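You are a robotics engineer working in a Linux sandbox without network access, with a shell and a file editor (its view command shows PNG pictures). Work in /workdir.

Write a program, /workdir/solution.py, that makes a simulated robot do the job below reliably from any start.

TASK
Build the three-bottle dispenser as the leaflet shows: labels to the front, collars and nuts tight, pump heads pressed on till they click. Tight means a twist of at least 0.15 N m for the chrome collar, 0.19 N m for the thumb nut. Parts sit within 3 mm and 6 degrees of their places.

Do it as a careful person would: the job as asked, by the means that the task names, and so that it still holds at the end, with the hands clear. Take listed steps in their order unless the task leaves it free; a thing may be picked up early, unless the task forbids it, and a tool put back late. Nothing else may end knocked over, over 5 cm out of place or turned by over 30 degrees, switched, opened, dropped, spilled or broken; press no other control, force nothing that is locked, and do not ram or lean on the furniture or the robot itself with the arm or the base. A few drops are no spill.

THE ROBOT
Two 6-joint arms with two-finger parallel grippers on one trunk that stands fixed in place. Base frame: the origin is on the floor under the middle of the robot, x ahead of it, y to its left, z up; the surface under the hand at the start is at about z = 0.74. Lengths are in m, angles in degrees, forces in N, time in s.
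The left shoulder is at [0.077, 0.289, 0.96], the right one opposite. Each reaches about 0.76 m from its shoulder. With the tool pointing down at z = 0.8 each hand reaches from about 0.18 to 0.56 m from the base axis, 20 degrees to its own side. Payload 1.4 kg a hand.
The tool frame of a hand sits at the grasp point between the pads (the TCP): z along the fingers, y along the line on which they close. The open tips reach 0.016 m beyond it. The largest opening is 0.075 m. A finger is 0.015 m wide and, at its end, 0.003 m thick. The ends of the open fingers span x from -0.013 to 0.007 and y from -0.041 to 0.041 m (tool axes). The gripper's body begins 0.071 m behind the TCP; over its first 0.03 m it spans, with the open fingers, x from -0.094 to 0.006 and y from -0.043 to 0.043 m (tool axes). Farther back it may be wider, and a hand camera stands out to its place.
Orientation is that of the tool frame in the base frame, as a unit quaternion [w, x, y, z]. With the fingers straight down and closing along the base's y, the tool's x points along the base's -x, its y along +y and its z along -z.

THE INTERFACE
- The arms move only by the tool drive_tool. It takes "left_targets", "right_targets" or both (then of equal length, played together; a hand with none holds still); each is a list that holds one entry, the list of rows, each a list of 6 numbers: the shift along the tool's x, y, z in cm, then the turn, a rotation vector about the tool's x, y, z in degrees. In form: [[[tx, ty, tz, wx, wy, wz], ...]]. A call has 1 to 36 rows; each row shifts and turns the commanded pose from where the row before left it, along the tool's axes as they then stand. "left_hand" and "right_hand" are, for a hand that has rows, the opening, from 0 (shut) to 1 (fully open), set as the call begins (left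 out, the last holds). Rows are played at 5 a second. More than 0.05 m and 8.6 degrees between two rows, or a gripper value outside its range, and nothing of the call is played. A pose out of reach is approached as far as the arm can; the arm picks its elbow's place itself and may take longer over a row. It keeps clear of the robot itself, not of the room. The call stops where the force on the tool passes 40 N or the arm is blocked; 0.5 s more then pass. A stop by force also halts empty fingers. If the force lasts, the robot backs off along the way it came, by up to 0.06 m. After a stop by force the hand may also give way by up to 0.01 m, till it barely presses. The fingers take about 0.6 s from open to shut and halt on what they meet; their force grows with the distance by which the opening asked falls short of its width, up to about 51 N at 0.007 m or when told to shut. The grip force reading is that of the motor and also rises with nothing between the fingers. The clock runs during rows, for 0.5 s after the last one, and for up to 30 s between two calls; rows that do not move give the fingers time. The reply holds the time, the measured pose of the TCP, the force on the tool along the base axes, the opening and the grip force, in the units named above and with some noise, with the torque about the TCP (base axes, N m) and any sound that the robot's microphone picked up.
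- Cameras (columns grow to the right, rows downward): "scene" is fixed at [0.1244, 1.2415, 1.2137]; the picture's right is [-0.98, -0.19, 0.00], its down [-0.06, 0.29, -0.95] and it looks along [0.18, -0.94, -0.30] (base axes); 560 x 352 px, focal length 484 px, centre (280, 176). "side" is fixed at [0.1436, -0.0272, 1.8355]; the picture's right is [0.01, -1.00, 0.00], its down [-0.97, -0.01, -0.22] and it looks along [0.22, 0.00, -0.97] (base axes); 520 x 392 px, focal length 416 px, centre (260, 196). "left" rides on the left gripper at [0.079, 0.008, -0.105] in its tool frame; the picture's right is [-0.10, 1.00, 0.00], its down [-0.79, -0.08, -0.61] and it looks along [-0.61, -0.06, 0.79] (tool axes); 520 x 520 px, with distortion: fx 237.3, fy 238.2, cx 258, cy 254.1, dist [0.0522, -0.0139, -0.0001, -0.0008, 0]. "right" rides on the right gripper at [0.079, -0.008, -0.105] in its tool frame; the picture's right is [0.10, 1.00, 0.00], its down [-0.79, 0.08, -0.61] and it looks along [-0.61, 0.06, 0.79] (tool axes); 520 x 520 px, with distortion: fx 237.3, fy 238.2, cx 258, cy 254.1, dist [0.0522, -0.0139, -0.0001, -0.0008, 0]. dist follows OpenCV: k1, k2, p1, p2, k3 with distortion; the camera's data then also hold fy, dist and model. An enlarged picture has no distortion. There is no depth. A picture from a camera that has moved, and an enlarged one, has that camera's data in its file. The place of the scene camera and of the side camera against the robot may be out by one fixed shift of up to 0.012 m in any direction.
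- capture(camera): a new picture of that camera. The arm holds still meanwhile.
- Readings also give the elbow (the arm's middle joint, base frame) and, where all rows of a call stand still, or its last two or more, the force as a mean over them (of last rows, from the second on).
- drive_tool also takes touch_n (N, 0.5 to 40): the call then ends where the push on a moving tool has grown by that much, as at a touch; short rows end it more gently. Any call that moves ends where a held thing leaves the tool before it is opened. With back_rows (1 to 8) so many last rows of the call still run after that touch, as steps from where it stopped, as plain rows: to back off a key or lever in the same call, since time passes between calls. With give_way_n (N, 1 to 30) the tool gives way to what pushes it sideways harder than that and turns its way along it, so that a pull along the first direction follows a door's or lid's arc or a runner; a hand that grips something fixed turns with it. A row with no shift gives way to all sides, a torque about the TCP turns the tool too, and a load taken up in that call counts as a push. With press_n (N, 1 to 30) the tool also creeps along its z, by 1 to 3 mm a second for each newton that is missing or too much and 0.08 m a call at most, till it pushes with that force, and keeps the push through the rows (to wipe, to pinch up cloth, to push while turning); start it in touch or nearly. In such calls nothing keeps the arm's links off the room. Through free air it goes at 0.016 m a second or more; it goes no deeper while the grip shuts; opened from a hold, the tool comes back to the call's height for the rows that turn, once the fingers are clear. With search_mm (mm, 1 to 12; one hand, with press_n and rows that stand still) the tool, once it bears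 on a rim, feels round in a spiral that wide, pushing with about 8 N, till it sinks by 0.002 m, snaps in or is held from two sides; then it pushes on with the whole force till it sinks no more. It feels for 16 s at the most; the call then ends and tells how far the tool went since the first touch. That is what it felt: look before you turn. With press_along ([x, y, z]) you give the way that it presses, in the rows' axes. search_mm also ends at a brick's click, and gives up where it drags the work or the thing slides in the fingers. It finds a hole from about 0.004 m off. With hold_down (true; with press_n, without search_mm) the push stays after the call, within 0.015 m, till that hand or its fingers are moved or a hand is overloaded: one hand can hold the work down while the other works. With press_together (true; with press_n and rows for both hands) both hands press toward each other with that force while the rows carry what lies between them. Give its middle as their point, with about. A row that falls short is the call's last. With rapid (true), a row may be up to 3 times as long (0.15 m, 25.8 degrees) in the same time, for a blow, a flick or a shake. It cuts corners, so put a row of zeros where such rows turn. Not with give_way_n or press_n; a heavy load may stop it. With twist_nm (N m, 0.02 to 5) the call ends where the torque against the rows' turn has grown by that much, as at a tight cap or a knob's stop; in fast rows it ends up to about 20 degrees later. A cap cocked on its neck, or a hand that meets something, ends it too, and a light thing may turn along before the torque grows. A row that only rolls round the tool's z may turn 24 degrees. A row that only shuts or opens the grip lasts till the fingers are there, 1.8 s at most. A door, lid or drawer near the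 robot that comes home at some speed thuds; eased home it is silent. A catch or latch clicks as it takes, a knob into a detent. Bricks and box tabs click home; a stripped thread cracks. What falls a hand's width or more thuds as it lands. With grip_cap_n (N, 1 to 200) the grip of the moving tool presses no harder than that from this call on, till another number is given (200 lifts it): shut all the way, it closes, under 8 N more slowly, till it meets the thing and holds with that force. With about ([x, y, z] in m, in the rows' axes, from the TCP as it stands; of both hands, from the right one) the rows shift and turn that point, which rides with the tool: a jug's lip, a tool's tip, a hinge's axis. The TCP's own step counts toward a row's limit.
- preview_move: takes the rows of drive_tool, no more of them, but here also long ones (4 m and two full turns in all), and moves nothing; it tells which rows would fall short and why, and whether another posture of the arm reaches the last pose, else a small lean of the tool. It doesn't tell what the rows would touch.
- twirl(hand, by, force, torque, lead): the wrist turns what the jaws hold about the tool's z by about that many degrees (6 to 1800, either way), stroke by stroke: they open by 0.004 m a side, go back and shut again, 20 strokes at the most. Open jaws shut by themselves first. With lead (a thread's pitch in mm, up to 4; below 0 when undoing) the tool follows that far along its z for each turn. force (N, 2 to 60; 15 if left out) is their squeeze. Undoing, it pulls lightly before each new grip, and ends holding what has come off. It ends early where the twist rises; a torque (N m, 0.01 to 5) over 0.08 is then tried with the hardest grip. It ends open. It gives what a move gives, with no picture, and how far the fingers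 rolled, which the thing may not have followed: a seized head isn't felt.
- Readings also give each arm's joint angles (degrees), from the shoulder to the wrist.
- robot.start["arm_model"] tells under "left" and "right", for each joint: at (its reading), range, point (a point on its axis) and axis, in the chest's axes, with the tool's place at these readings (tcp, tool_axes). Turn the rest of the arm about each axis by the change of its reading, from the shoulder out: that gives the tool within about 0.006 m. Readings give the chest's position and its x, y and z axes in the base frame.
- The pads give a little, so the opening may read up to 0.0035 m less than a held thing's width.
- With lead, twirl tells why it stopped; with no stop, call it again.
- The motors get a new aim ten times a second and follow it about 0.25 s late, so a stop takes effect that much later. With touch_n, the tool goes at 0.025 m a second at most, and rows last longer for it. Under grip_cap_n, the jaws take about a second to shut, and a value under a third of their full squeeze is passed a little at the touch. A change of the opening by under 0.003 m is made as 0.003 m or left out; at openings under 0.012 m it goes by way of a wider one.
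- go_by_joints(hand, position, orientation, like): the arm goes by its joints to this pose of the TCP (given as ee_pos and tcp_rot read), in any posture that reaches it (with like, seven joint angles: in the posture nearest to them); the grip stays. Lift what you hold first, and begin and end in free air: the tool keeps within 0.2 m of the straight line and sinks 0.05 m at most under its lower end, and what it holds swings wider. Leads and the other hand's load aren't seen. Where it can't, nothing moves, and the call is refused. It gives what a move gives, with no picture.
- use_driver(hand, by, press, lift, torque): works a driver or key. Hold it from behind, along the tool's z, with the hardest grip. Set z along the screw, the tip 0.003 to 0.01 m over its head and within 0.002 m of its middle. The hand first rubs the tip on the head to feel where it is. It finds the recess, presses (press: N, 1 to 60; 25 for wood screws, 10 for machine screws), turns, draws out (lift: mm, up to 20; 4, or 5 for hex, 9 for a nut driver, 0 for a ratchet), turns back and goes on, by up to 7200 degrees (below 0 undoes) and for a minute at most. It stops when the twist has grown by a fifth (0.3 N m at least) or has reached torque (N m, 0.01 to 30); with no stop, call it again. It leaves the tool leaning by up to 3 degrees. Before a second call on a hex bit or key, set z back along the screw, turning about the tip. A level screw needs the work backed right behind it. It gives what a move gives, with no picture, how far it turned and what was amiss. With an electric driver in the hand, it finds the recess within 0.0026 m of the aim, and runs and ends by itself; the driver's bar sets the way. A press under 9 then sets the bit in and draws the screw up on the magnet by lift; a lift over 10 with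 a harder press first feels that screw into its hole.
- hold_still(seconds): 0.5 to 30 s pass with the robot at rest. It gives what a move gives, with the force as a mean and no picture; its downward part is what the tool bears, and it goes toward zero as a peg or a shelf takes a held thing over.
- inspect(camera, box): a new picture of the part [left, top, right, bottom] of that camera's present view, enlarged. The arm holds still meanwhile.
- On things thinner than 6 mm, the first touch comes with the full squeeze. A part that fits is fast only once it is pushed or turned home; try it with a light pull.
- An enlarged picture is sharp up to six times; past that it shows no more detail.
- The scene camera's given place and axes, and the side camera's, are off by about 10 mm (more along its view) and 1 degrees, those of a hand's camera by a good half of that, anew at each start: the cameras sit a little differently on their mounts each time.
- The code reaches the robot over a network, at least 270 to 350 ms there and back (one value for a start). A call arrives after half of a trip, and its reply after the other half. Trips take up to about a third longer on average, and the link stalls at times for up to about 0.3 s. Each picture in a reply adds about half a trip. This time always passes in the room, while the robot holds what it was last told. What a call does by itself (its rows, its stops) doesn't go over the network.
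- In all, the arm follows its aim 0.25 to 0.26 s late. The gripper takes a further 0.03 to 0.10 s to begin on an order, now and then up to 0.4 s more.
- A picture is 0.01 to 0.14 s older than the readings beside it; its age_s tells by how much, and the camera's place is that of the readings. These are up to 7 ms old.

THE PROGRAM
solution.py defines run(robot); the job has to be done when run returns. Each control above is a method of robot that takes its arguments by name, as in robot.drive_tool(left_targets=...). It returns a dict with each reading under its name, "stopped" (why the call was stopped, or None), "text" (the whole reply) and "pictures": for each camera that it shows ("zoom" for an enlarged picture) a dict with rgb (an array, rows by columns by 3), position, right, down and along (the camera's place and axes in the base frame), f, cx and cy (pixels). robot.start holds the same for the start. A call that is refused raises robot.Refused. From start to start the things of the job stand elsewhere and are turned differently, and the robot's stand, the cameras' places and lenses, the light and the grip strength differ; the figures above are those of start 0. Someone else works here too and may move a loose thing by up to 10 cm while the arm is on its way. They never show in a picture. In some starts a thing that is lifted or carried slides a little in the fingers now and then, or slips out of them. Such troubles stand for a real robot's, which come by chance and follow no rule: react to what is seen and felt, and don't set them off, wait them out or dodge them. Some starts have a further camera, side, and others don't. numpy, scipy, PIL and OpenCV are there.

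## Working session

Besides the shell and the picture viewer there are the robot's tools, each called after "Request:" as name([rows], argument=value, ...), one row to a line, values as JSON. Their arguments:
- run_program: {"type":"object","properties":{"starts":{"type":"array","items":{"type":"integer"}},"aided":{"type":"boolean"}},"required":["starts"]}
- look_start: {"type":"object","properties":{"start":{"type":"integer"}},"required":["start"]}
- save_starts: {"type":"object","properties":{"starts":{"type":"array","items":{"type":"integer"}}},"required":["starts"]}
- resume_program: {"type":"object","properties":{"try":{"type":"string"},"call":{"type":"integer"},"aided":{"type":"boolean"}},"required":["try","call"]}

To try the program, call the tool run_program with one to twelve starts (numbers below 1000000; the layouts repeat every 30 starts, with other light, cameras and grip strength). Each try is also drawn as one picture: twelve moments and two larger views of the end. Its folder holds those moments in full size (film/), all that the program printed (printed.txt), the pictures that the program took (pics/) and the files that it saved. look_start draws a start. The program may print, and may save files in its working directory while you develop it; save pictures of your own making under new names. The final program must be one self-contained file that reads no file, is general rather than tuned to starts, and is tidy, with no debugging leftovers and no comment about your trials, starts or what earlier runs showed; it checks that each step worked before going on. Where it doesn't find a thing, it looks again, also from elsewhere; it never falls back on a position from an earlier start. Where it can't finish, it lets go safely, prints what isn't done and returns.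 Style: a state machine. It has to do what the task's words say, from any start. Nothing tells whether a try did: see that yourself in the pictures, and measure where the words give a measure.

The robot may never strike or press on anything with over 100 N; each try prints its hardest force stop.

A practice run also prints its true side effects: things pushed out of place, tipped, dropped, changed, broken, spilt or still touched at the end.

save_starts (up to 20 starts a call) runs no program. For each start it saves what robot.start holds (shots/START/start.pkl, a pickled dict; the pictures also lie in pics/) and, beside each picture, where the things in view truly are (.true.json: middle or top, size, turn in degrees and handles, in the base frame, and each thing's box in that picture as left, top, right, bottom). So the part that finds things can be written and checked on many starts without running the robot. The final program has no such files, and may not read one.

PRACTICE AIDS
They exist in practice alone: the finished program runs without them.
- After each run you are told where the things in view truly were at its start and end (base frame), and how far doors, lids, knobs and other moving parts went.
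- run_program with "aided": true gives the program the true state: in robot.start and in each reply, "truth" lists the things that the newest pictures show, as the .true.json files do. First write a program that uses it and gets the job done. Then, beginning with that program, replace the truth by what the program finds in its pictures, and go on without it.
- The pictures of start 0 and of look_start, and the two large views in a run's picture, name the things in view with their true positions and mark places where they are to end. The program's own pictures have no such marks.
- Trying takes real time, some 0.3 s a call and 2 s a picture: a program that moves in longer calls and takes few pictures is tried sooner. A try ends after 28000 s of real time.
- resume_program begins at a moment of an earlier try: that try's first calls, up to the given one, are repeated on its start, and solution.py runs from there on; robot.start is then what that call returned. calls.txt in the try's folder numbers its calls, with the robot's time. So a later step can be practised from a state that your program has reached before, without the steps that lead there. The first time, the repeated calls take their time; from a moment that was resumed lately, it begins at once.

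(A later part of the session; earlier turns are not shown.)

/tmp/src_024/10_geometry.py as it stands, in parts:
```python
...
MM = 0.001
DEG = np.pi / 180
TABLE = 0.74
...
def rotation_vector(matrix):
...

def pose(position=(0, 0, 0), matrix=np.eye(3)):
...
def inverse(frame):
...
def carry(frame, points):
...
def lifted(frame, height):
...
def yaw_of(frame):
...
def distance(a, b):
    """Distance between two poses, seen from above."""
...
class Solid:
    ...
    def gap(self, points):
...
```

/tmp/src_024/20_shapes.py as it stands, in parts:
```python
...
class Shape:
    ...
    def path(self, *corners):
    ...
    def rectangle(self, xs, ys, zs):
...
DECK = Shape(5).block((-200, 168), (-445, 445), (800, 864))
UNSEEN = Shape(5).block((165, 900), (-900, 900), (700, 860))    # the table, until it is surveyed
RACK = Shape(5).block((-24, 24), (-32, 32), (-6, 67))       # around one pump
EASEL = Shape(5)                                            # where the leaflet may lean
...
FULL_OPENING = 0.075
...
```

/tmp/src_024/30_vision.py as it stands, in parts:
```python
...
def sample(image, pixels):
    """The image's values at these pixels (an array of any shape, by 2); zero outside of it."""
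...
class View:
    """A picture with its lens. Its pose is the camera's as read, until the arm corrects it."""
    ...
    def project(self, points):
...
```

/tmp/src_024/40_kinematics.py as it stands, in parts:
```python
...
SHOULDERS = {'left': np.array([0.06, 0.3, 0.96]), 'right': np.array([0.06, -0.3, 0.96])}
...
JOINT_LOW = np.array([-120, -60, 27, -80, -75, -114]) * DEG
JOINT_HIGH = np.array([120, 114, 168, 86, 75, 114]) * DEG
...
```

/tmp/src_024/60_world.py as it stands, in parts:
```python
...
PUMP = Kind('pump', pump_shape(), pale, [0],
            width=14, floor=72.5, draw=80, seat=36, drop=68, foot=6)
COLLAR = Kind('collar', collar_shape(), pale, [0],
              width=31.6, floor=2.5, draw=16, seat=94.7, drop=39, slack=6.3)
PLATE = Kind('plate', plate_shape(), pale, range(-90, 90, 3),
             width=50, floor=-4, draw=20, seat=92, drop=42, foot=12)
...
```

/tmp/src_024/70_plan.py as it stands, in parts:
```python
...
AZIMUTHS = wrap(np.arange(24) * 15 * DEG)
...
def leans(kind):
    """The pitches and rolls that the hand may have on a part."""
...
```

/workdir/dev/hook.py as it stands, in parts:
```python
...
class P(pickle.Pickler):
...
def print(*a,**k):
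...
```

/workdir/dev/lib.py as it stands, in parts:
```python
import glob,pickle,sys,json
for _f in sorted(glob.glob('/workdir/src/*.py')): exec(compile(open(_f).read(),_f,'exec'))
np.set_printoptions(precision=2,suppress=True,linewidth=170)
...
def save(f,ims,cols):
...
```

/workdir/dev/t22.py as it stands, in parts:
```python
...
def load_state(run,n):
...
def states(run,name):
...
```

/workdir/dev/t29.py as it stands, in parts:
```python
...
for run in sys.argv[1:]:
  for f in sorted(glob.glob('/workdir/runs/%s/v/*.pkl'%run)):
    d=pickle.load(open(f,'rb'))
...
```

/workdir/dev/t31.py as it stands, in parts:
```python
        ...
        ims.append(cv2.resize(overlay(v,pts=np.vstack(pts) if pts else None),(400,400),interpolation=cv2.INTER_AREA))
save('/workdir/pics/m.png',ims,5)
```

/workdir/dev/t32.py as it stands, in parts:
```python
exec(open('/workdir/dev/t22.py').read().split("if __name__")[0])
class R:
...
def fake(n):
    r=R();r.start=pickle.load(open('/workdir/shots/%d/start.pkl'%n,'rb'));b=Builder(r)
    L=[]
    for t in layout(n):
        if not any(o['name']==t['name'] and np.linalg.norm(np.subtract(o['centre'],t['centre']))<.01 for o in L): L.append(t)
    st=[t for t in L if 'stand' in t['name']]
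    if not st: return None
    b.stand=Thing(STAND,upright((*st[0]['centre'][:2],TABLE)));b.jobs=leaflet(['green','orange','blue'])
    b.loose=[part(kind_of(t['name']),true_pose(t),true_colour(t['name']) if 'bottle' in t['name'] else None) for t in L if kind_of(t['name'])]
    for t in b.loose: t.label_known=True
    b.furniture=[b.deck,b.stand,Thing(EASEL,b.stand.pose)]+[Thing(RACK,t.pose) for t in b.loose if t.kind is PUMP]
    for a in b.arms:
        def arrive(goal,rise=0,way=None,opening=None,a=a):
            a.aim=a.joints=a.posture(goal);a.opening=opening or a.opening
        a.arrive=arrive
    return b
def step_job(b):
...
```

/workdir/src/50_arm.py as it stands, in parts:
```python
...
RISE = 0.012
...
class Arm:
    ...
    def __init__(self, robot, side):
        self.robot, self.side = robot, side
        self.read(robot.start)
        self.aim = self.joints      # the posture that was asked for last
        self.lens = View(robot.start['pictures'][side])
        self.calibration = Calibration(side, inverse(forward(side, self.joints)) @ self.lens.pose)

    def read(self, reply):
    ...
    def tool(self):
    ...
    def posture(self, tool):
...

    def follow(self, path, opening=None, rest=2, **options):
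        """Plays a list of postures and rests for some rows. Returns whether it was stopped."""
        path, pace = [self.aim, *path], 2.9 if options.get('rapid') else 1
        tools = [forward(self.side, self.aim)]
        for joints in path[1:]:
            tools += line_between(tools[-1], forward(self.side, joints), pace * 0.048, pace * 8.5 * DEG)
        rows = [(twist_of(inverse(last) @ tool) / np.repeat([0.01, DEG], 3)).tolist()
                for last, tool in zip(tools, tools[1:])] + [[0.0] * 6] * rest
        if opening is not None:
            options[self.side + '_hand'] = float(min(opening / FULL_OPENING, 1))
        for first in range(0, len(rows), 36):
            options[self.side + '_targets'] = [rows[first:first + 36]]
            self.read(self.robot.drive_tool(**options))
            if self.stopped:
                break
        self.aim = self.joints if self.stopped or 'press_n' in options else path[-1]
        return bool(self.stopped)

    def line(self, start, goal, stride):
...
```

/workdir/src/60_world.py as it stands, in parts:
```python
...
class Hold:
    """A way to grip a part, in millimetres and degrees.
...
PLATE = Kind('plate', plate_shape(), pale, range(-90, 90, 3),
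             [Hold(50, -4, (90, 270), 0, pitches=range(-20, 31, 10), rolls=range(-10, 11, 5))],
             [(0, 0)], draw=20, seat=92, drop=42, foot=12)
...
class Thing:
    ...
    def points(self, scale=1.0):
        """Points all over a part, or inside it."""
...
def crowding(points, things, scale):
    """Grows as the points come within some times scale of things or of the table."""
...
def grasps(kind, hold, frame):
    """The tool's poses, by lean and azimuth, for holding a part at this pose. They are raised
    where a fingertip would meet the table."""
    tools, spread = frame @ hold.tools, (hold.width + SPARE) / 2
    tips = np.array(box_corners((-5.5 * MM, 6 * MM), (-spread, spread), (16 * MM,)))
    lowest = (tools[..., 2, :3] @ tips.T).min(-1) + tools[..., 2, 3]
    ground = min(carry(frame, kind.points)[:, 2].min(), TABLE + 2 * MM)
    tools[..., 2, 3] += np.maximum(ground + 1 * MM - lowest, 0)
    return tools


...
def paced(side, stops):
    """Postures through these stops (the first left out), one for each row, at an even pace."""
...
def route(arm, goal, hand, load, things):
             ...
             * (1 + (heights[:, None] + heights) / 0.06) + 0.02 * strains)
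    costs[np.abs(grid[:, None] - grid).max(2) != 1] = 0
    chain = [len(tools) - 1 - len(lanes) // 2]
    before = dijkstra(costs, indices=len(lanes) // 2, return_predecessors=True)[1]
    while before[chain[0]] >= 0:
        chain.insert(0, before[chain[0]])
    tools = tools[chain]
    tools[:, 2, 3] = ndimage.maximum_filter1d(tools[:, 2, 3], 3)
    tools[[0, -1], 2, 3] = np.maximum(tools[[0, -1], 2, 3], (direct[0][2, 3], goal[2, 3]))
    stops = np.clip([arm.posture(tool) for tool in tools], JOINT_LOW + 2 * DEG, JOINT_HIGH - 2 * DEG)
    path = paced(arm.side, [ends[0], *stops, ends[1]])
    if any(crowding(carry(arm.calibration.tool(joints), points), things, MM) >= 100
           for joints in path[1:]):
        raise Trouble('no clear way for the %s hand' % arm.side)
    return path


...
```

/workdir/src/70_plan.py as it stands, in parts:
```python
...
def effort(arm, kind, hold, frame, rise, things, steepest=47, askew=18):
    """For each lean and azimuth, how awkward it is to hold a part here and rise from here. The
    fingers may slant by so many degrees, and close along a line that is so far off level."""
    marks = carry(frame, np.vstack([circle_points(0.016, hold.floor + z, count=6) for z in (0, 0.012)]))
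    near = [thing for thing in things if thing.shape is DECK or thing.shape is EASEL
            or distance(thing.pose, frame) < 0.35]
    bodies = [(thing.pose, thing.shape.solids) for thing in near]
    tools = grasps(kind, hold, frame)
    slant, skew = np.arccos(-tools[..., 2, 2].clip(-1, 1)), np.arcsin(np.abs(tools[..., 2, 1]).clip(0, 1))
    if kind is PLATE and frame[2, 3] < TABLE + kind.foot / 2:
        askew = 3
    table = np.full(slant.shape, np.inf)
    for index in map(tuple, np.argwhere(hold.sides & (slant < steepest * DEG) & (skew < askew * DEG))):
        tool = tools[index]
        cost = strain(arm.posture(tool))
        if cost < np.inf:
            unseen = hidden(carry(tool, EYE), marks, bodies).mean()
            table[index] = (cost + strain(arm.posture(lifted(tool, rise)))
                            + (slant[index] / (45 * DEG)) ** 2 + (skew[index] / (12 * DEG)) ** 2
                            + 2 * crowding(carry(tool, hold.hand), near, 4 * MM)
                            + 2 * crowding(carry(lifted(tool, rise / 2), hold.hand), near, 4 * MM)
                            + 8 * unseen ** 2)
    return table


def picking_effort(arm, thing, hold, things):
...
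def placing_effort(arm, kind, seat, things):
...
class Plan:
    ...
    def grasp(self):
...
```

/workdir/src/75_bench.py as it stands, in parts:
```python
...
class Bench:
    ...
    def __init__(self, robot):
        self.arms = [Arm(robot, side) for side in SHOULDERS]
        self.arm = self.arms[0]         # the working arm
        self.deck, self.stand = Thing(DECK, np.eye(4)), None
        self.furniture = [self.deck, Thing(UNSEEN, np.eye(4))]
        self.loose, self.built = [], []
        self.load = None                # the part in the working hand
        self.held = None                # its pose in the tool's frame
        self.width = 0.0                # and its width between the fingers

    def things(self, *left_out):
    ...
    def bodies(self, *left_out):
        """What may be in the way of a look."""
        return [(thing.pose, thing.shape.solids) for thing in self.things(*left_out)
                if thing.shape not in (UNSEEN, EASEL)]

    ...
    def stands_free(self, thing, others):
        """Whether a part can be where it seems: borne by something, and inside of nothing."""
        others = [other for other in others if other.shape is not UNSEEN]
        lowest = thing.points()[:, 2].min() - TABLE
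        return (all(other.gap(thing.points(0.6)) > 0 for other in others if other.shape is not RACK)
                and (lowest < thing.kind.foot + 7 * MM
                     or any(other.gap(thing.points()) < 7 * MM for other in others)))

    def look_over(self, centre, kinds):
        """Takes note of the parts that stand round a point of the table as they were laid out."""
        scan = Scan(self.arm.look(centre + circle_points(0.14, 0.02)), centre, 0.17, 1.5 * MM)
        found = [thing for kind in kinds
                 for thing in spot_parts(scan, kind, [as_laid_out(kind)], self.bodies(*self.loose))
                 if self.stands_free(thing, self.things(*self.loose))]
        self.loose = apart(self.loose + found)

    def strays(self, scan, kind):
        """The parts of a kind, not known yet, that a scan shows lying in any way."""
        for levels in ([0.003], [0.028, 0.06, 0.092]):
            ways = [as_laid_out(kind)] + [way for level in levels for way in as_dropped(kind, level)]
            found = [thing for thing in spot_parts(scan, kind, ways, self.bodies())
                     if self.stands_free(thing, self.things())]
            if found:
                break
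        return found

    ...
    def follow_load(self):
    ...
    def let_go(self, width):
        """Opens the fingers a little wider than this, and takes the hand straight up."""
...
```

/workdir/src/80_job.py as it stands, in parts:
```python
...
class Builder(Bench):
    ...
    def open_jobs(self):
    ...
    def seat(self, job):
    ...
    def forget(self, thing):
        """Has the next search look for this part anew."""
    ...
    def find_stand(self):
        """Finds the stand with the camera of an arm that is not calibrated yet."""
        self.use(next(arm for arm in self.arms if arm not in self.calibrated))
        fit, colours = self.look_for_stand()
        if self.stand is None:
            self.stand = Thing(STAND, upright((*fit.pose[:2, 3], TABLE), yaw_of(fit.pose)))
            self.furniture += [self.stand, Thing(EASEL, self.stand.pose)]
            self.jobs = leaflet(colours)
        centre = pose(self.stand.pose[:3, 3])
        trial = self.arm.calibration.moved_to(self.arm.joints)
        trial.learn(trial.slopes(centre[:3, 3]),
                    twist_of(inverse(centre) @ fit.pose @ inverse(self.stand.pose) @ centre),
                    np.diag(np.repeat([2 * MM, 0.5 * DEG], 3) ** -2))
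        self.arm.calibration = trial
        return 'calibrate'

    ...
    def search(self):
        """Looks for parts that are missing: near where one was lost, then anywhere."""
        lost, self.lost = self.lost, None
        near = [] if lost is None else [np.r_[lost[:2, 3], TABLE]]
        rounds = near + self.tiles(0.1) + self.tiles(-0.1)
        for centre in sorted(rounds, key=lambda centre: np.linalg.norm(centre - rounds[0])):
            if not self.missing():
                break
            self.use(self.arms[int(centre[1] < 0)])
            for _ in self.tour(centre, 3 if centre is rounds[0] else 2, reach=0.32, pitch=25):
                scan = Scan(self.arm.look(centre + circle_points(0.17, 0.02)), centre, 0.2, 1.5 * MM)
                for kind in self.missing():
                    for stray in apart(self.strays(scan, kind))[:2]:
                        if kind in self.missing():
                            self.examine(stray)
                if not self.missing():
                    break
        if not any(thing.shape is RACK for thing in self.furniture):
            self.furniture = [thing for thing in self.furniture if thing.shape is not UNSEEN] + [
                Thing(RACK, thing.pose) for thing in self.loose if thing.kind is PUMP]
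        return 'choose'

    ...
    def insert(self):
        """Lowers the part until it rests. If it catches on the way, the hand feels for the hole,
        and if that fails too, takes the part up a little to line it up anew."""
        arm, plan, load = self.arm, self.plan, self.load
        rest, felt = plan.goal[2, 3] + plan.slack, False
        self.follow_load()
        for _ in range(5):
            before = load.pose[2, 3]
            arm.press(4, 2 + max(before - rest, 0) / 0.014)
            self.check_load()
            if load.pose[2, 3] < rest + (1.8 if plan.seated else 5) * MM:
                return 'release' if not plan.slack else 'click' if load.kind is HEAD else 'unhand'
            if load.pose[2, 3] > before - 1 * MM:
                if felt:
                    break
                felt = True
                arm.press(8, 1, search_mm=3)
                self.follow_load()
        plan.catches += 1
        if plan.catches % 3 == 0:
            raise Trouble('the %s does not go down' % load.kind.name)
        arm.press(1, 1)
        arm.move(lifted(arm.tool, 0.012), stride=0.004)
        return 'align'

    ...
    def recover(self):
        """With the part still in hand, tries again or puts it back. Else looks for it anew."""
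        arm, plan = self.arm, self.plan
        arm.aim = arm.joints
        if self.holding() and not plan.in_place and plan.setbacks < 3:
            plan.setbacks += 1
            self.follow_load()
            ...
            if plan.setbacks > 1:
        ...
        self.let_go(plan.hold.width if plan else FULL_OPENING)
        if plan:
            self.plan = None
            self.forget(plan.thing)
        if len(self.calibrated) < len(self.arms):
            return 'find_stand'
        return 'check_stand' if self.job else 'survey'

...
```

```bash
cd /workdir && python3 - <<'E'
s=open('dev/t32.py').read()
s=s.replace("    if not st: return None\n","    if not st: st=[dict(centre=np.array(t['centre'])-(.11,.3,0)) for t in L if 'plate' in t['name']]\n    if not st: return None\n")
open('dev/t32.py','w').write(s)
E
cat > dev/t33.py <<'E'
exec(open('/workdir/dev/t32.py').read().split("if __name__=='__main__':\n  for n")[0])
def upto(n,k):
    b=fake(n)
    while len(b.built)<k: step_job(b)
    return b
b=upto(1,9);pl=[t for t in b.loose if t.kind is PLATE][0];seat=b.seat(b.open_jobs()[0]);a=b.arms[0]
print(pl.pose[:3,3])
for roll in (5,10,12,14,16,18):
    H=Hold(50,-4,(90,270),0,pitches=(-20,-10,0,10,20,30),rolls=(roll,));print(roll,effort(a,PLATE,H,pl.pose,.025,b.things(pl),47,25)[:,18],effort(a,PLATE,H,seat,.067,b.things(pl),47,25)[:,18])
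b=upto(16,8)
for t in b.loose:
    if t.kind is COLLAR:
        print('collar',t.pose[:3,3],[(o.kind.name if o.kind else 'F',round(o.gap(t.points())*1000)) for o in b.things(t) if o.gap(t.points())<.04])
        for a in b.arms: print(picking_effort(a,t,COLLAR.hold,b.things()).min(1)[8:20],placing_effort(a,COLLAR,b.seat(b.open_jobs()[0]),b.things(t)).min(1)[8:20])
import traceback
for n,k in((9,11),(12,6)):
    b=upto(n,k)
    try: step_job(b)
    except Trouble: 
        p=b.plan;print(n,traceback.format_exc().split('\n')[3:9:2],p.thing.pose[:3,3],p.hold.leans[p.row]/DEG,AZIMUTHS[p.column]/DEG,p.cost,b.load,b.arm.tool[:3,3])
        tb=sys.exc_info()[2]
        while tb.tb_next: tb=tb.tb_next
        L=tb.tb_frame.f_locals
        for j in L['path']:
            T=b.arm.calibration.tool(j);P=carry(T,L['points']);print(T[:3,3],j/DEG,[(o.kind.name if o.kind else 'deck' if o.shape is DECK else 'F',round(o.gap(P)*1000)) for o in L['things'] if o.gap(P)<.006],round(P[:,2].min()*1000-740))
E
OMP_NUM_THREADS=1 python3 dev/t33.py
```

```text
[0.63 0.35 0.75]
5 [inf inf inf inf inf inf] [ inf  inf  inf  inf 8.24 8.06]
10 [ inf 3.01 3.06  inf  inf  inf] [ inf  inf  inf 6.62 7.28 8.48]
12 [2.66 2.51 2.53 2.74 3.35  inf] [ inf  inf  inf 6.72 7.55 8.76]
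14 [2.68 2.63 2.64 2.73 2.95 3.53] [ inf  inf 7.93 6.98 6.84 9.08]
16 [2.96 2.96 2.97 3.01 3.08 3.28] [ inf  inf 7.9  7.41 7.33 9.52]
18 [3.36 3.4  3.43 3.42 3.4  3.43] [ inf  inf 8.27 7.98 7.85 8.79]
collar [ 0.58 -0.19  0.74] [('F', -3), ('F', 16)]
[inf inf inf inf inf inf inf inf inf inf inf inf] [ inf  inf  inf  inf  inf  inf 3.45 2.51 2.73 3.07 3.74  inf]
[1306.58  429.92  432.08  429.03  839.98     inf  447.52  643.86  458.47  437.75  437.4      inf] [ inf  inf  inf  inf 2.54 2.09 2.18 2.24 2.49 2.72 3.23  inf]
9 ['         ~~~~~~~~^^^', '  File "/workdir/src/75_bench.py", line 46, in travel', '  File "/workdir/src/60_world.py", line 215, in route'] [ 0.21 -0.03  0.74] [-10.   0.] 59.99999999999998 3.9702948614542 None [ 0.3  -0.46  0.99]
[ 0.29 -0.44  0.99] [-30.97   8.84  93.72  78.11  -0.1   -7.3 ] [] 230
[ 0.27 -0.42  0.98] [-28.91   4.71 100.75  75.76  -0.12  -9.32] [] 220
[ 0.26 -0.41  0.97] [-26.66   0.6  107.27  73.86  -0.1  -10.79] [] 211
[ 0.24 -0.39  0.96] [-24.2   -3.53 113.35  72.38  -0.06 -11.73] [] 202
[ 0.22 -0.37  0.95] [-21.52  -7.75 119.08  71.29  -0.02 -12.21] [] 194
[ 0.21 -0.36  0.94] [-18.55 -12.07 124.46  70.63   0.01 -12.2 ] [] 186
[ 0.2  -0.34  0.93] [-13.71 -14.76 128.46  69.73  -0.06 -10.39] [] 178
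[ 0.2  -0.32  0.93] [ -6.14 -14.6  130.44  68.04  -0.31  -6.12] [] 169
[ 0.2  -0.3   0.92] [  1.5  -14.05 132.14  66.19  -0.61  -1.76] [] 160
[ 0.2  -0.27  0.91] [  9.14 -13.08 133.55  64.2   -0.97   2.6 ] [] 152
[ 0.19 -0.25  0.9 ] [ 16.84 -11.83 134.32  62.54  -1.38   6.97] [] 145
[ 0.18 -0.23  0.9 ] [ 24.73 -10.59 133.82  62.15  -1.84  11.38] [] 144
[ 0.18 -0.2   0.9 ] [ 32.4   -9.17 132.71  62.16  -2.34  15.57] [] 144
[ 0.17 -0.18  0.9 ] [ 39.79  -7.45 131.39  62.04  -2.85  19.47] [] 144
[ 0.16 -0.16  0.9 ] [ 44.8   -3.68 128.07  61.94  -3.14  21.25] [] 144
[ 0.17 -0.14  0.9 ] [ 47.38   2.05 122.58  62.13  -3.19  20.79] [] 144
[ 0.18 -0.12  0.9 ] [ 49.75   7.67 116.63  62.94  -3.17  19.91] [] 144
[ 0.19 -0.09  0.9 ] [ 51.97  13.25 110.18  64.38  -3.08  18.63] [] 144
[ 0.2  -0.07  0.9 ] [ 54.1   18.82 103.06  66.54  -2.89  16.95] [] 144
[ 0.21 -0.05  0.9 ] [56.21 24.52 95.25 69.36 -2.58 14.79] [] 144
[ 0.21 -0.03  0.9 ] [57.87 29.63 89.07 71.05 -2.22 12.68] [] 139
[ 0.21 -0.03  0.87] [57.87 31.75 91.54 66.46 -2.22 12.68] [] 114
[ 0.21 -0.03  0.85] [57.87 33.9  94.04 61.81 -2.22 12.68] [] 90
[ 0.21 -0.03  0.82] [57.87 36.08 96.58 57.09 -2.22 12.68] [('deck', 4)] 66
[ 0.21 -0.03  0.8 ] [57.87 38.3  99.16 52.29 -2.22 12.68] [('deck', 0)] 41
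12 ['         ~~~~~~~~^^^', '  File "/workdir/src/75_bench.py", line 46, in travel', '  File "/workdir/src/60_world.py", line 215, in route'] [ 0.41 -0.13  0.74] [23.  0.] 0.0 3.7762262240127056 None [0.3  0.46 0.99]
[0.29 0.44 0.99] [29.15  8.01 94.27 76.3  -0.79  4.07] [] 230
[0.29 0.41 0.98] [ 25.13   3.46 100.8   73.14  -1.4    2.95] [] 222
[0.28 0.39 0.97] [ 20.74  -0.58 106.36  70.64  -1.96   1.05] [] 215
[0.28 0.37 0.97] [ 15.99  -3.06 110.13  68.51  -2.53  -1.48] [] 208
[0.3  0.35 0.96] [ 11.12  -1.23 109.68  66.43  -3.11  -4.38] [] 202
[0.31 0.33 0.95] [  6.49   0.7  109.23  64.31  -3.7   -7.1 ] [] 195
[0.33 0.31 0.95] [  2.02   2.7  108.51  62.39  -4.31  -9.69] [] 189
[0.34 0.29 0.94] [ -2.27   4.77 107.68  60.56  -4.93 -12.14] [] 182
[0.35 0.27 0.93] [ -6.39   6.9  106.74  58.8   -5.54 -14.45] [] 176
[0.36 0.25 0.93] [-10.36   9.07 105.69  57.13  -6.16 -16.64] [] 169
[0.37 0.23 0.92] [-14.19  11.28 104.54  55.54  -6.78 -18.72] [] 163
[0.37 0.21 0.92] [-17.88  13.53 103.32  54.01  -7.39 -20.68] [] 156
[0.38 0.18 0.91] [-21.42  15.82 102.06  52.48  -7.99 -22.54] [] 149
[0.38 0.16 0.9 ] [-24.88  18.12 100.59  51.16  -8.59 -24.33] [] 142
[0.38 0.14 0.9 ] [-28.04  20.51  98.63  50.26  -9.14 -25.88] [] 137
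[0.4  0.12 0.91] [-28.64  23.98  91.07  53.76  -9.22 -25.39] [] 148
[0.41 0.1  0.91] [-30.81  26.59  86.21  55.45  -9.6  -26.09] [] 153
[0.4  0.08 0.91] [-33.96  28.51  83.38  55.84 -10.15 -27.58] [] 153
[0.4  0.06 0.91] [-37.03  30.5   80.84  55.89 -10.69 -29.02] [] 151
[0.4  0.03 0.91] [-40.02  32.49  78.14  56.1  -11.23 -30.4 ] [] 150
[0.39 0.01 0.91] [-42.97  34.47  75.13  56.63 -11.76 -31.74] [] 150
[ 0.38 -0.02  0.91] [-45.85  36.49  72.14  57.09 -12.29 -33.04] [] 149
[ 0.38 -0.04  0.9 ] [-48.27  38.48  71.41  55.41 -12.72 -34.12] [] 138
[ 0.37 -0.06  0.89] [-50.75  40.47  69.93  54.45 -13.18 -35.21] [] 131
[ 0.37 -0.08  0.89] [-52.1   44.25  64.05  55.71 -13.28 -34.98] [] 129
[ 0.39 -0.1   0.89] [-52.12  50.29  53.87  58.57 -12.94 -33.3 ] [] 128
[ 0.4  -0.12  0.89] [-52.22  58.    39.82  63.55 -12.5  -31.57] [] 128
[ 0.39 -0.11  0.86] [-52.26  62.23  36.26  67.21 -12.36 -31.13] [('F', 5)] 104
[ 0.39 -0.1   0.84] [-52.29  66.4   32.94  70.85 -12.22 -30.72] [('F', -1)] 80
[ 0.38 -0.09  0.82] [-52.33  70.61  29.58  74.53 -12.09 -30.31] [('F', -1)] 58
[ 0.39 -0.1   0.81] [-52.34  69.52  34.13  67.41 -12.06 -30.23] [('F', -3)] 48
[ 0.4  -0.12  0.8 ] [-52.34  67.31  40.33  58.01 -12.06 -30.23] [('F', -1)] 43
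[ 0.41 -0.13  0.8 ] [-52.34  65.11  46.54  48.62 -12.06 -30.23] [('F', 0)] 40
```

```bash
cd /workdir && cat > dev/t34.py <<'E'
import glob,sys,pickle,json,os
exec(open('/workdir/dev/t22.py').read().split("if __name__")[0].replace("'/workdir/src/*.py'","'/tmp/src_024/*.py'"))
for run in sorted(os.path.basename(r) for r in glob.glob('/workdir/runs/02[123]_start*')):
    n=states(run,'choose')[0];b=load_state(run,n);k=int(run.split('start')[1])
    tr=[t for f in sorted(glob.glob('/workdir/runs/%s/v/*.pkl'%run))[:12] for t in pickle.load(open(f,'rb'))['truth'] if 'stand' in t['name']][0]
    out=[]
    for a in b.arms:
        sh=carry(a.calibration.seat(a.calibration.values),SHOULDERS[a.side])
        out.append(((carry(inverse(b.stand.pose),sh)+(*tr['centre'][:2],TABLE)-SHOULDERS[a.side])*1000).round())
    print(run,tr['centre'],tr['yaw'],*out,'yaw %.1f'%(yaw_of(b.stand.pose)/DEG),b.arms[0].calibration.values[:6]/DEG)
E
python3 dev/t34.py; python3 - <<'E'
import pickle
s=pickle.load(open('/workdir/shots/1/start.pkl','rb'));print(s['arm_model']['left'])
E
```

```text
021_start5 [0.42, 0.05, 0.795] -90.0 [ 7. -0. -0.] [-11.  -1.   1.] yaw -1.4 [-0.15 -0.44  0.45  1.62 -0.23 -1.82]
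022_start10 [0.47, 0.0, 0.795] -90.0 [-2.  2.  1.] [ 8. -3.  1.] yaw 1.9 [ 0.14 -0.48  0.34 -1.    0.46  0.71]
022_start11 [0.47, 0.05, 0.795] -90.0 [-12.  -3.   2.] [5. 1. 1.] yaw 1.1 [ 0.06 -0.33  0.23 -2.99 -1.47  0.93]
022_start12 [0.42, 0.05, 0.795] -90.0 [-9.  2. -1.] [18.  3. -4.] yaw -0.5 [-0.04  0.12 -0.65 -1.37  0.93 -0.82]
022_start13 [0.42, 0.1, 0.795] -90.0 [ 4.  0. -0.] [ 8. -3.  0.] yaw -0.8 [-0.05  0.09  0.16  0.92  1.16 -0.98]
022_start6 [0.37, 0.0, 0.795] -90.0 [-10.  -2.   1.] [ 6. -1.  1.] yaw 0.9 [ 0.   -0.68 -0.03 -2.64 -2.28 -0.04]
022_start7 [0.47, 0.0, 0.795] -90.0 [13.  3. -2.] [ 2. -1.  0.] yaw 0.8 [ 0.01  0.11 -0.15  3.16 -0.9  -0.2 ]
022_start8 [0.47, 0.05, 0.795] -90.0 [-4.  0.  2.] [-7.  2.  2.] yaw 2.2 [ 0.21 -0.    0.3  -1.32  1.62  2.05]
022_start9 [0.37, 0.1, 0.795] -90.0 [-8.  2.  2.] [ 6. -4. -0.] yaw -1.9 [-0.19 -0.09  0.1  -1.97  0.63 -1.86]
023_start12 [0.42, 0.05, 0.795] -90.0 [-9.  3. -1.] [18.  3. -3.] yaw -0.6 [-0.06  0.2  -0.86 -1.2   0.88 -0.89]
023_start14 [0.42, 0.1, 0.795] -90.0 [0. 2. 1.] [ 8.  4. -0.] yaw -1.6 [-0.25 -0.6   0.51 -0.86 -1.41 -2.44]
023_start6 [0.37, 0.0, 0.795] -90.0 [-10.  -2.   0.] [ 6. -0.  1.] yaw 0.8 [ 0.01 -0.83 -0.18 -2.41 -2.3  -0.  ]
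023_start8 [0.47, 0.05, 0.795] -90.0 [-4.  0.  1.] [-8.  2.  3.] yaw 2.2 [ 0.23 -0.12  0.12 -1.15  1.49  2.06]
{'at': [28.68, 11.53, 0.0, 93.18, 75.03, 89.59, 28.15], 'range': [[-148.0, 173.0], [-88.0, 118.0], [0.0, 0.0], [2.0, 175.0], [-88.0, 88.0], [2.0, 178.0], [-118.0, 118.0]], 'point': [[0.06, 0.3, -0.0409], [0.0775, 0.2904, 0.0], [0.0775, 0.2904, 0.0], [0.1238, 0.265, 0.2587], [0.3451, 0.144, 0.2545], [0.3801, 0.1249, 0.1807], [0.3454, 0.1436, 0.1452]], 'axis': [[0.0, 0.0, -1.0], [0.4799, 0.8773, 0.0], [0.0, 0.0, 0.0], [0.4799, 0.8773, 0.0], [0.4799, 0.8773, 0.0], [0.8773, -0.4799, 0.0046], [-0.0006, 0.0085, 1.0]], 'slides': [False, False, False, False, False, False, False], 'tcp': [0.3015, 0.1429, 0.0142], 'tool_axes': [[-1.0, 0.0092, -0.0006], [0.0092, 0.9999, -0.0085], [0.0006, -0.0085, -1.0]]}
```

```bash
cd /workdir && ls shots/*/pics/*side.png | tr '\n' ' '; cat > dev/t35.py <<'E'
exec(open('/workdir/dev/t32.py').read().split("if __name__=='__main__':\n  for n")[0])
ims=[]
for n in range(20):
    st=pickle.load(open('/workdir/shots/%d/start.pkl'%n,'rb'));b=fake(n)
    if 'side' not in st['pictures'] or not b: continue
    v=View(st['pictures']['side'])
    g=np.moveaxis(np.mgrid[.4:-.25:-.0025,.55:-.55:-.0025],0,2);P=carry(b.stand.pose,np.dstack([g,np.zeros(g.shape[:2])]))
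    im=sample(v.rgb,v.project(P)).copy()
    cv2.rectangle(im,(100,0),(340,92),(255,0,255));cv2.putText(im,str(n),(5,20),0,.7,(255,0,0),2);ims.append(im)
save('/workdir/pics/m.png',ims,4)
E
python3 dev/t35.py
```

```text
shots/0/pics/000_side.png shots/1/pics/000_side.png shots/10/pics/000_side.png shots/11/pics/000_side.png shots/12/pics/000_side.png shots/13/pics/000_side.png shots/14/pics/000_side.png shots/15/pics/000_side.png shots/16/pics/000_side.png shots/17/pics/000_side.png shots/18/pics/000_side.png shots/19/pics/000_side.png shots/2/pics/000_side.png shots/3/pics/000_side.png shots/4/pics/000_side.png shots/5/pics/000_side.png shots/6/pics/000_side.png shots/7/pics/000_side.png shots/8/pics/000_side.png shots/9/pics/000_side.png 
```

View /workdir/pics/m.png

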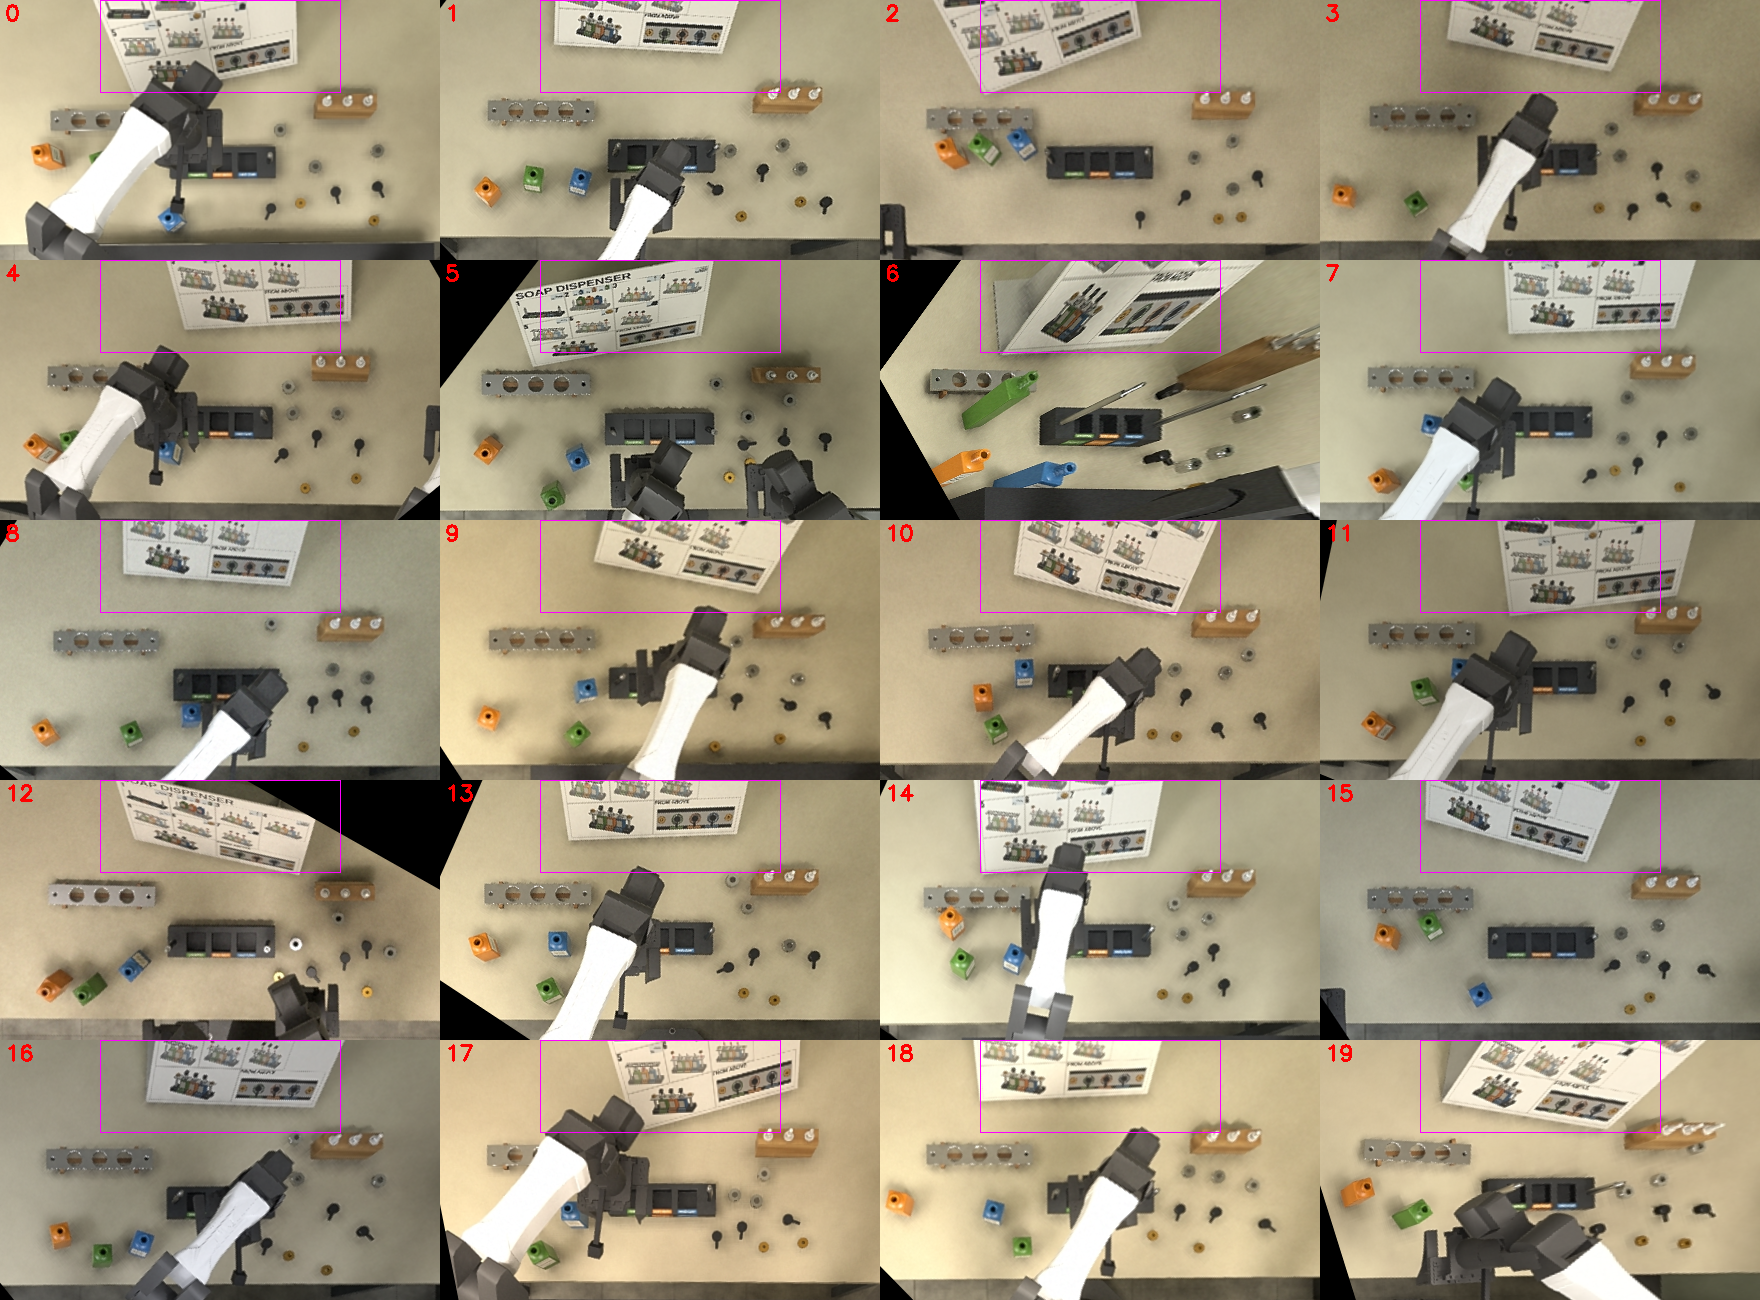

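```bash
cd /workdir && cat > dev/ed.py <<'E'
def edit(f,*pairs):
    f='/workdir/src/'+[x for x in __import__('os').listdir('/workdir/src') if x.startswith(str(f))][0]
    s=open(f).read()
    for a,b in zip(pairs[::2],pairs[1::2]):
        assert s.count(a)==1,(s.count(a),a)
        s=s.replace(a,b)
    open(f,'w').write(s)
E
python3 - <<'E'
exec(open('dev/ed.py').read())
edit(60,'''    ground = min(carry(frame, kind.points)[:, 2].min(), TABLE + 2 * MM)
    tools[..., 2, 3] += np.maximum(ground + 1 * MM - lowest, 0)''','''    ground = carry(frame, kind.points)[:, 2].min()
    ground = min(ground, ground - kind.foot, key=lambda height: abs(height - TABLE))
    tools[..., 2, 3] += np.maximum(min(ground, TABLE + 3 * MM) + 0.7 * MM - lowest, 0)''',
"rolls=range(-10, 11, 5))]","\n                   rolls=(-14, -11, -8, -4, 0, 4, 8, 11, 14))]",
'''    tools[[0, -1], 2, 3] = np.maximum(tools[[0, -1], 2, 3], (direct[0][2, 3], goal[2, 3]))
    stops = np.clip([arm.posture(tool) for tool in tools], JOINT_LOW + 2 * DEG, JOINT_HIGH - 2 * DEG)
    path = paced(arm.side, [ends[0], *stops, ends[1]])
''','''    tools[[0, -1], 2, 3] = np.maximum(tools[[0, -1], 2, 3], (direct[0][2, 3], goal[2, 3]))
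    stops = [joints for pair in zip([direct[0], *tools], [*tools, goal]) for joints in arm.line(*pair, 0.03)]
    stops = np.clip(stops, JOINT_LOW + 2 * DEG, JOINT_HIGH - 2 * DEG)
    path = paced(arm.side, [ends[0], *stops[:-1], ends[1]])
''')
edit(70,'''                            + 2 * crowding(carry(tool, hold.hand), near, 4 * MM)
                            + 2 * crowding(carry(lifted(tool, rise / 2), hold.hand), near, 4 * MM)
                            + 8 * unseen ** 2)''','''                            + sum(weight * crowding(carry(lifted(tool, height), hold.hand), near, 4 * MM)
                                  for weight, height in ((2, 0), (1, rise / 2), (1, rise + RISE)))
                            + 8 * unseen ** 2 + arm.distrust(tool))''')
edit(50,'''    def follow(self, path''','''    def distrust(self, tool):
        """Grows for a pose like those in which this hand had trouble."""
        return sum(3 * np.exp(-(np.linalg.norm(rotation_vector(inverse(tool) @ other)) / (15 * DEG)) ** 2)
                   for other in self.troubled if distance(tool, other) < 0.03)

    def follow(self, path''',
'''        self.lens = View(''','''        self.troubled = []          # the tool's poses of grasps that went wrong
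        self.lens = View(''')
edit(75,'''        others = [other for other in others if other.shape is not UNSEEN]
''','',
'''        self.deck, self.stand = Thing(DECK, np.eye(4)), None
        self.furniture = [self.deck, Thing(UNSEEN, np.eye(4))]
''','''        self.deck, self.unseen = Thing(DECK, np.eye(4)), Thing(UNSEEN, np.eye(4))
        self.stand = self.easel = None
        self.furniture = [self.deck, self.unseen]
''',
'''        return [(thing.pose, thing.shape.solids) for thing in self.things(*left_out)
                if thing.shape not in (UNSEEN, EASEL)]''','''        return [(thing.pose, thing.shape.solids)
                for thing in self.things(self.unseen, self.easel, *left_out)]''',
"self.stands_free(thing, self.things(*self.loose))","self.stands_free(thing, self.things(self.unseen, *self.loose))",
"self.stands_free(thing, self.things())","self.stands_free(thing, self.things(self.unseen, self.easel))")
edit(80,'''            self.furniture += [self.stand, Thing(EASEL, self.stand.pose)]
''','''            self.easel = Thing(EASEL, self.stand.pose)
            self.furniture += [self.stand, self.easel]
''',
'''        if not any(thing.shape is RACK for thing in self.furniture):
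            self.furniture = [thing for thing in self.furniture if thing.shape is not UNSEEN] + [
                Thing(RACK, thing.pose) for thing in self.loose if thing.kind is PUMP]
''','''        if self.unseen in self.furniture:
            self.furniture.remove(self.unseen)
            self.furniture += [Thing(RACK, thing.pose) for thing in self.loose if thing.kind is PUMP]
        for thing in self.loose:        # the leaflet cannot be where a part is
            while self.easel.gap(thing.points()) < 0.015:
                self.easel.pose = self.easel.pose @ pose((5 * MM, 0, 0))
''',
'''        if plan:
            self.plan = None
            self.forget(plan.thing)
''','''        if plan:
            arm.troubled.append(tool)
            self.plan = None
            self.forget(plan.thing)
''',
'''        self.follow_load()
        self.let_go(plan.hold.width if plan else FULL_OPENING)
''','''        self.follow_load()
        tool = plan and plan.grasp()
        self.let_go(plan.hold.width if plan else FULL_OPENING)
''')
s=open('dev/t32.py').read()
s=s.replace("b.furniture=[b.deck,b.stand,Thing(EASEL,b.stand.pose)]+[Thing(RACK,t.pose) for t in b.loose if t.kind is PUMP]","b.easel=Thing(EASEL,b.stand.pose);b.furniture+=[b.stand,b.easel];m=b.missing;b.missing=lambda:set();b.search();b.missing=m")
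open('dev/t32.py','w').write(s)
E
export OMP_NUM_THREADS=1 OPENBLAS_NUM_THREADS=1; (python3 dev/t32.py 0 1 2 3 6 8 9 > /tmp/a.txt 2>&1 & python3 dev/t32.py 12 13 15 16 17 19 > /tmp/b.txt 2>&1; wait); cat /tmp/a.txt /tmp/b.txt
```

```text
0 bL8/-45:0 bL8/-60:0 bL8/-75:0 pR23/60:2 pR23/75:2 pR16/90:2 cL23/-75:3 cR16/-105:3 cR8/-120:3 pL0/-90:6 nL16/-60:3 nR-10/30:3 hR23/30:1 hR8/30:2 hR-10/-30:2
1 bL16/-15:1 bL23/0:1 bL30/-30:1 pR42/15:4 pR36/0:3 pR36/0:4 cR8/45:6>0 cL23/-60:3 cR36/-15:5 cR30/120:4 pL10/-90:10 nL23/165:3 nR23/45:3 hL23/30:2 hR36/30:2 hR30/30:1
2 bL16/-30:1 bL23/-45:1 bL30/-45:1 pR42/15:4 pR36/0:3 pR36/0:4 cR8/-75:6>0 cL23/165:3 cR36/-45:5 cR30/15:4 pL10/-90:10 nL36/-30:4 nR23/165:3 hL23/-30:1 hL30/-15:2 hR30/30:1
3 bL8/-45:0 bL16/-75:0 bR16/75:0 pR23/45:2 pR23/-45:2 pR23/45:3 cR23/15:3 cR16/30:3 cR8/75:3 pL10/-90:6 nL16/-120:3 nR8/-105:3 hR23/30:1 hR16/30:1 hR8/-15:1
6 bL0/-120:0 bL8/-30:0 bL16/-75:1 pR23/60:2 pR16/-60:2 pR8/90:2 cR16/-45:3 cR8/-75:3 cR8/60:3 pL10/-90:6 nL-20/45:4 nR-10/-45:3 hR16/30:2 hR-10/150:2 hR36/15:2
8 bL8/-45:0 bL16/-90:1 bL23/-60:1 pR36/0:3 pR30/0:3 pR30/0:3 cR36/-15:5 cR30/135:4 cR36/15:4 pL10/-90:7 nL16/-30:3 nR16/-60:3 hL30/-30:2 hR30/30:1 hR23/30:1
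9 bL0/60:1 bL0/-120:0 bL8/-15:0 pR30/75:3 pR23/75:2 pR23/75:2 cL23/-45:3 cR23/-165:3 cR8/105:4 pL0/-90:6 nL16/-90:3 !!no clear way for the right hand !!no clear way for the left hand !!no clear way for the left hand hR-10/150:1
12 bL8/-45:0 bL8/0:0 bL16/-75:0 pR30/45:3 pR23/0:2 pR23/45:3 !!no clear way for the left hand cR23/30:3 cR16/15:3 pL10/-90:6 nL8/75:3 nR8/-75:3 hR30/30:1 hR23/30:1 hR16/30:1
13 bL8/-45:0 bL8/-60:0 bL8/-15:0 pR36/60:3 pR30/75:3 pR23/45:3 cL36/-45:4 cR36/15:5 cL42/-180:6 pL0/-90:6 nL8/-90:2 nL16/-75:3 hL8/15:1 hL23/-30:1 hR23/30:1
15 bL23/-30:1 bL16/60:2>0 bR23/45:1 bR23/75:1 pR36/0:3 pR36/0:3 pR36/0:3 cR30/-90:4 cR23/60:4 cR23/0:3 pL30/-90:11 nL42/-60:4 nR16/-30:3 hR30/30:1 hR23/0:1 hR23/30:1
16 bL0/-120:0 bL16/-45:0 bL23/-60:1 pR23/45:2 pR23/-45:2 pR23/45:3 cR23/0:3 cR23/-30:3 cR-20/135:7>0 cR8/90:3 pL10/-90:6 nL16/0:3 nR0/75:3 hR23/30:1 hR16/15:1 hL30/-30:1
17 bL8/-45:0 bL8/-30:0 bL16/-45:0 pR30/45:3 pR23/0:2 pR23/45:3 cR30/75:4 cR23/-15:4 cR30/-15:4 pL10/-90:6 nL23/-45:3 nR8/15:3 hL23/-30:1 hR23/15:1 hL-20/-150:2
19 bL8/-45:0 bL16/-105:1 bL16/-30:0 pR42/60:4 pR36/0:3 pR30/15:3 cL30/105:4 cR36/-15:4 cR36/75:5 pL0/-90:7 nL23/165:3 nR16/-75:3 hL16/-30:1 hR36/30:2 hR23/30:1
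```

```bash
cd /workdir && python3 - <<'E'
s=open('dev/t33.py').read()
a=s.index('b=upto(1,9)');b=s.index('import traceback')
s=s[:a]+s[b:]
s=s.replace("for j in L['path']:","for j in L['path'][-9:]:")
open('dev/t33.py','w').write(s)
E
OMP_NUM_THREADS=1 python3 dev/t33.py
```

```text
9 ['         ~~~~~~~~^^^', '  File "/workdir/src/75_bench.py", line 47, in travel', '  File "/workdir/src/60_world.py", line 218, in route'] [ 0.21 -0.03  0.74] [-10.   0.] 59.99999999999998 3.8565299732623988 None [ 0.3  -0.46  0.99]
[ 0.18 -0.12  0.9 ] [ 49.73   7.62 116.69  62.93  -3.17  19.92] [] 144
[ 0.19 -0.09  0.9 ] [ 51.94  13.19 110.25  64.36  -3.08  18.65] [] 144
[ 0.2  -0.07  0.9 ] [ 54.08  18.76 103.14  66.52  -2.89  16.97] [] 144
[ 0.21 -0.05  0.9 ] [56.18 24.46 95.34 69.32 -2.59 14.82] [] 144
[ 0.21 -0.03  0.9 ] [57.87 29.48 89.23 71.04 -2.22 12.68] [] 139
[ 0.21 -0.03  0.87] [57.87 31.1  92.53 66.13 -2.22 12.68] [] 115
[ 0.21 -0.03  0.85] [57.87 33.13 95.27 61.36 -2.22 12.68] [('deck', 6)] 90
[ 0.21 -0.03  0.82] [57.87 35.53 97.48 56.74 -2.22 12.68] [('deck', 2)] 66
[ 0.21 -0.03  0.8 ] [57.87 38.3  99.16 52.29 -2.22 12.68] [('deck', 0)] 41
12 ['         ~~~~~~~~^^^', '  File "/workdir/src/75_bench.py", line 47, in travel', '  File "/workdir/src/60_world.py", line 218, in route'] [ 0.41 -0.13  0.74] [23.  0.] 0.0 3.625418005863869 None [0.3  0.46 0.99]
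[ 0.4  -0.11  0.88] [-52.23  59.42  38.51  64.75 -12.45 -31.41] [] 121
[ 0.39 -0.11  0.86] [-52.27  63.61  35.16  68.41 -12.31 -31.  ] [('F', 3)] 96
[ 0.38 -0.1   0.83] [-52.31  67.84  31.79  72.11 -12.18 -30.58] [('F', -3)] 72
[ 0.38 -0.09  0.82] [-52.34  70.89  29.36  74.28 -12.06 -30.23] [('F', -2)] 56
[ 0.39 -0.11  0.83] [-52.34  68.39  31.34  69.34 -12.06 -30.23] [('F', 0)] 71
[ 0.4  -0.12  0.85] [-52.34  65.89  33.32  64.41 -12.06 -30.23] [] 87
[ 0.41 -0.13  0.85] [-52.34  64.24  36.94  59.09 -12.06 -30.23] [] 89
[ 0.41 -0.13  0.82] [-52.34  64.18  42.7   53.39 -12.06 -30.23] [('F', 6)] 64
[ 0.41 -0.13  0.8 ] [-52.34  65.11  46.54  48.62 -12.06 -30.23] [('F', 0)] 40
```

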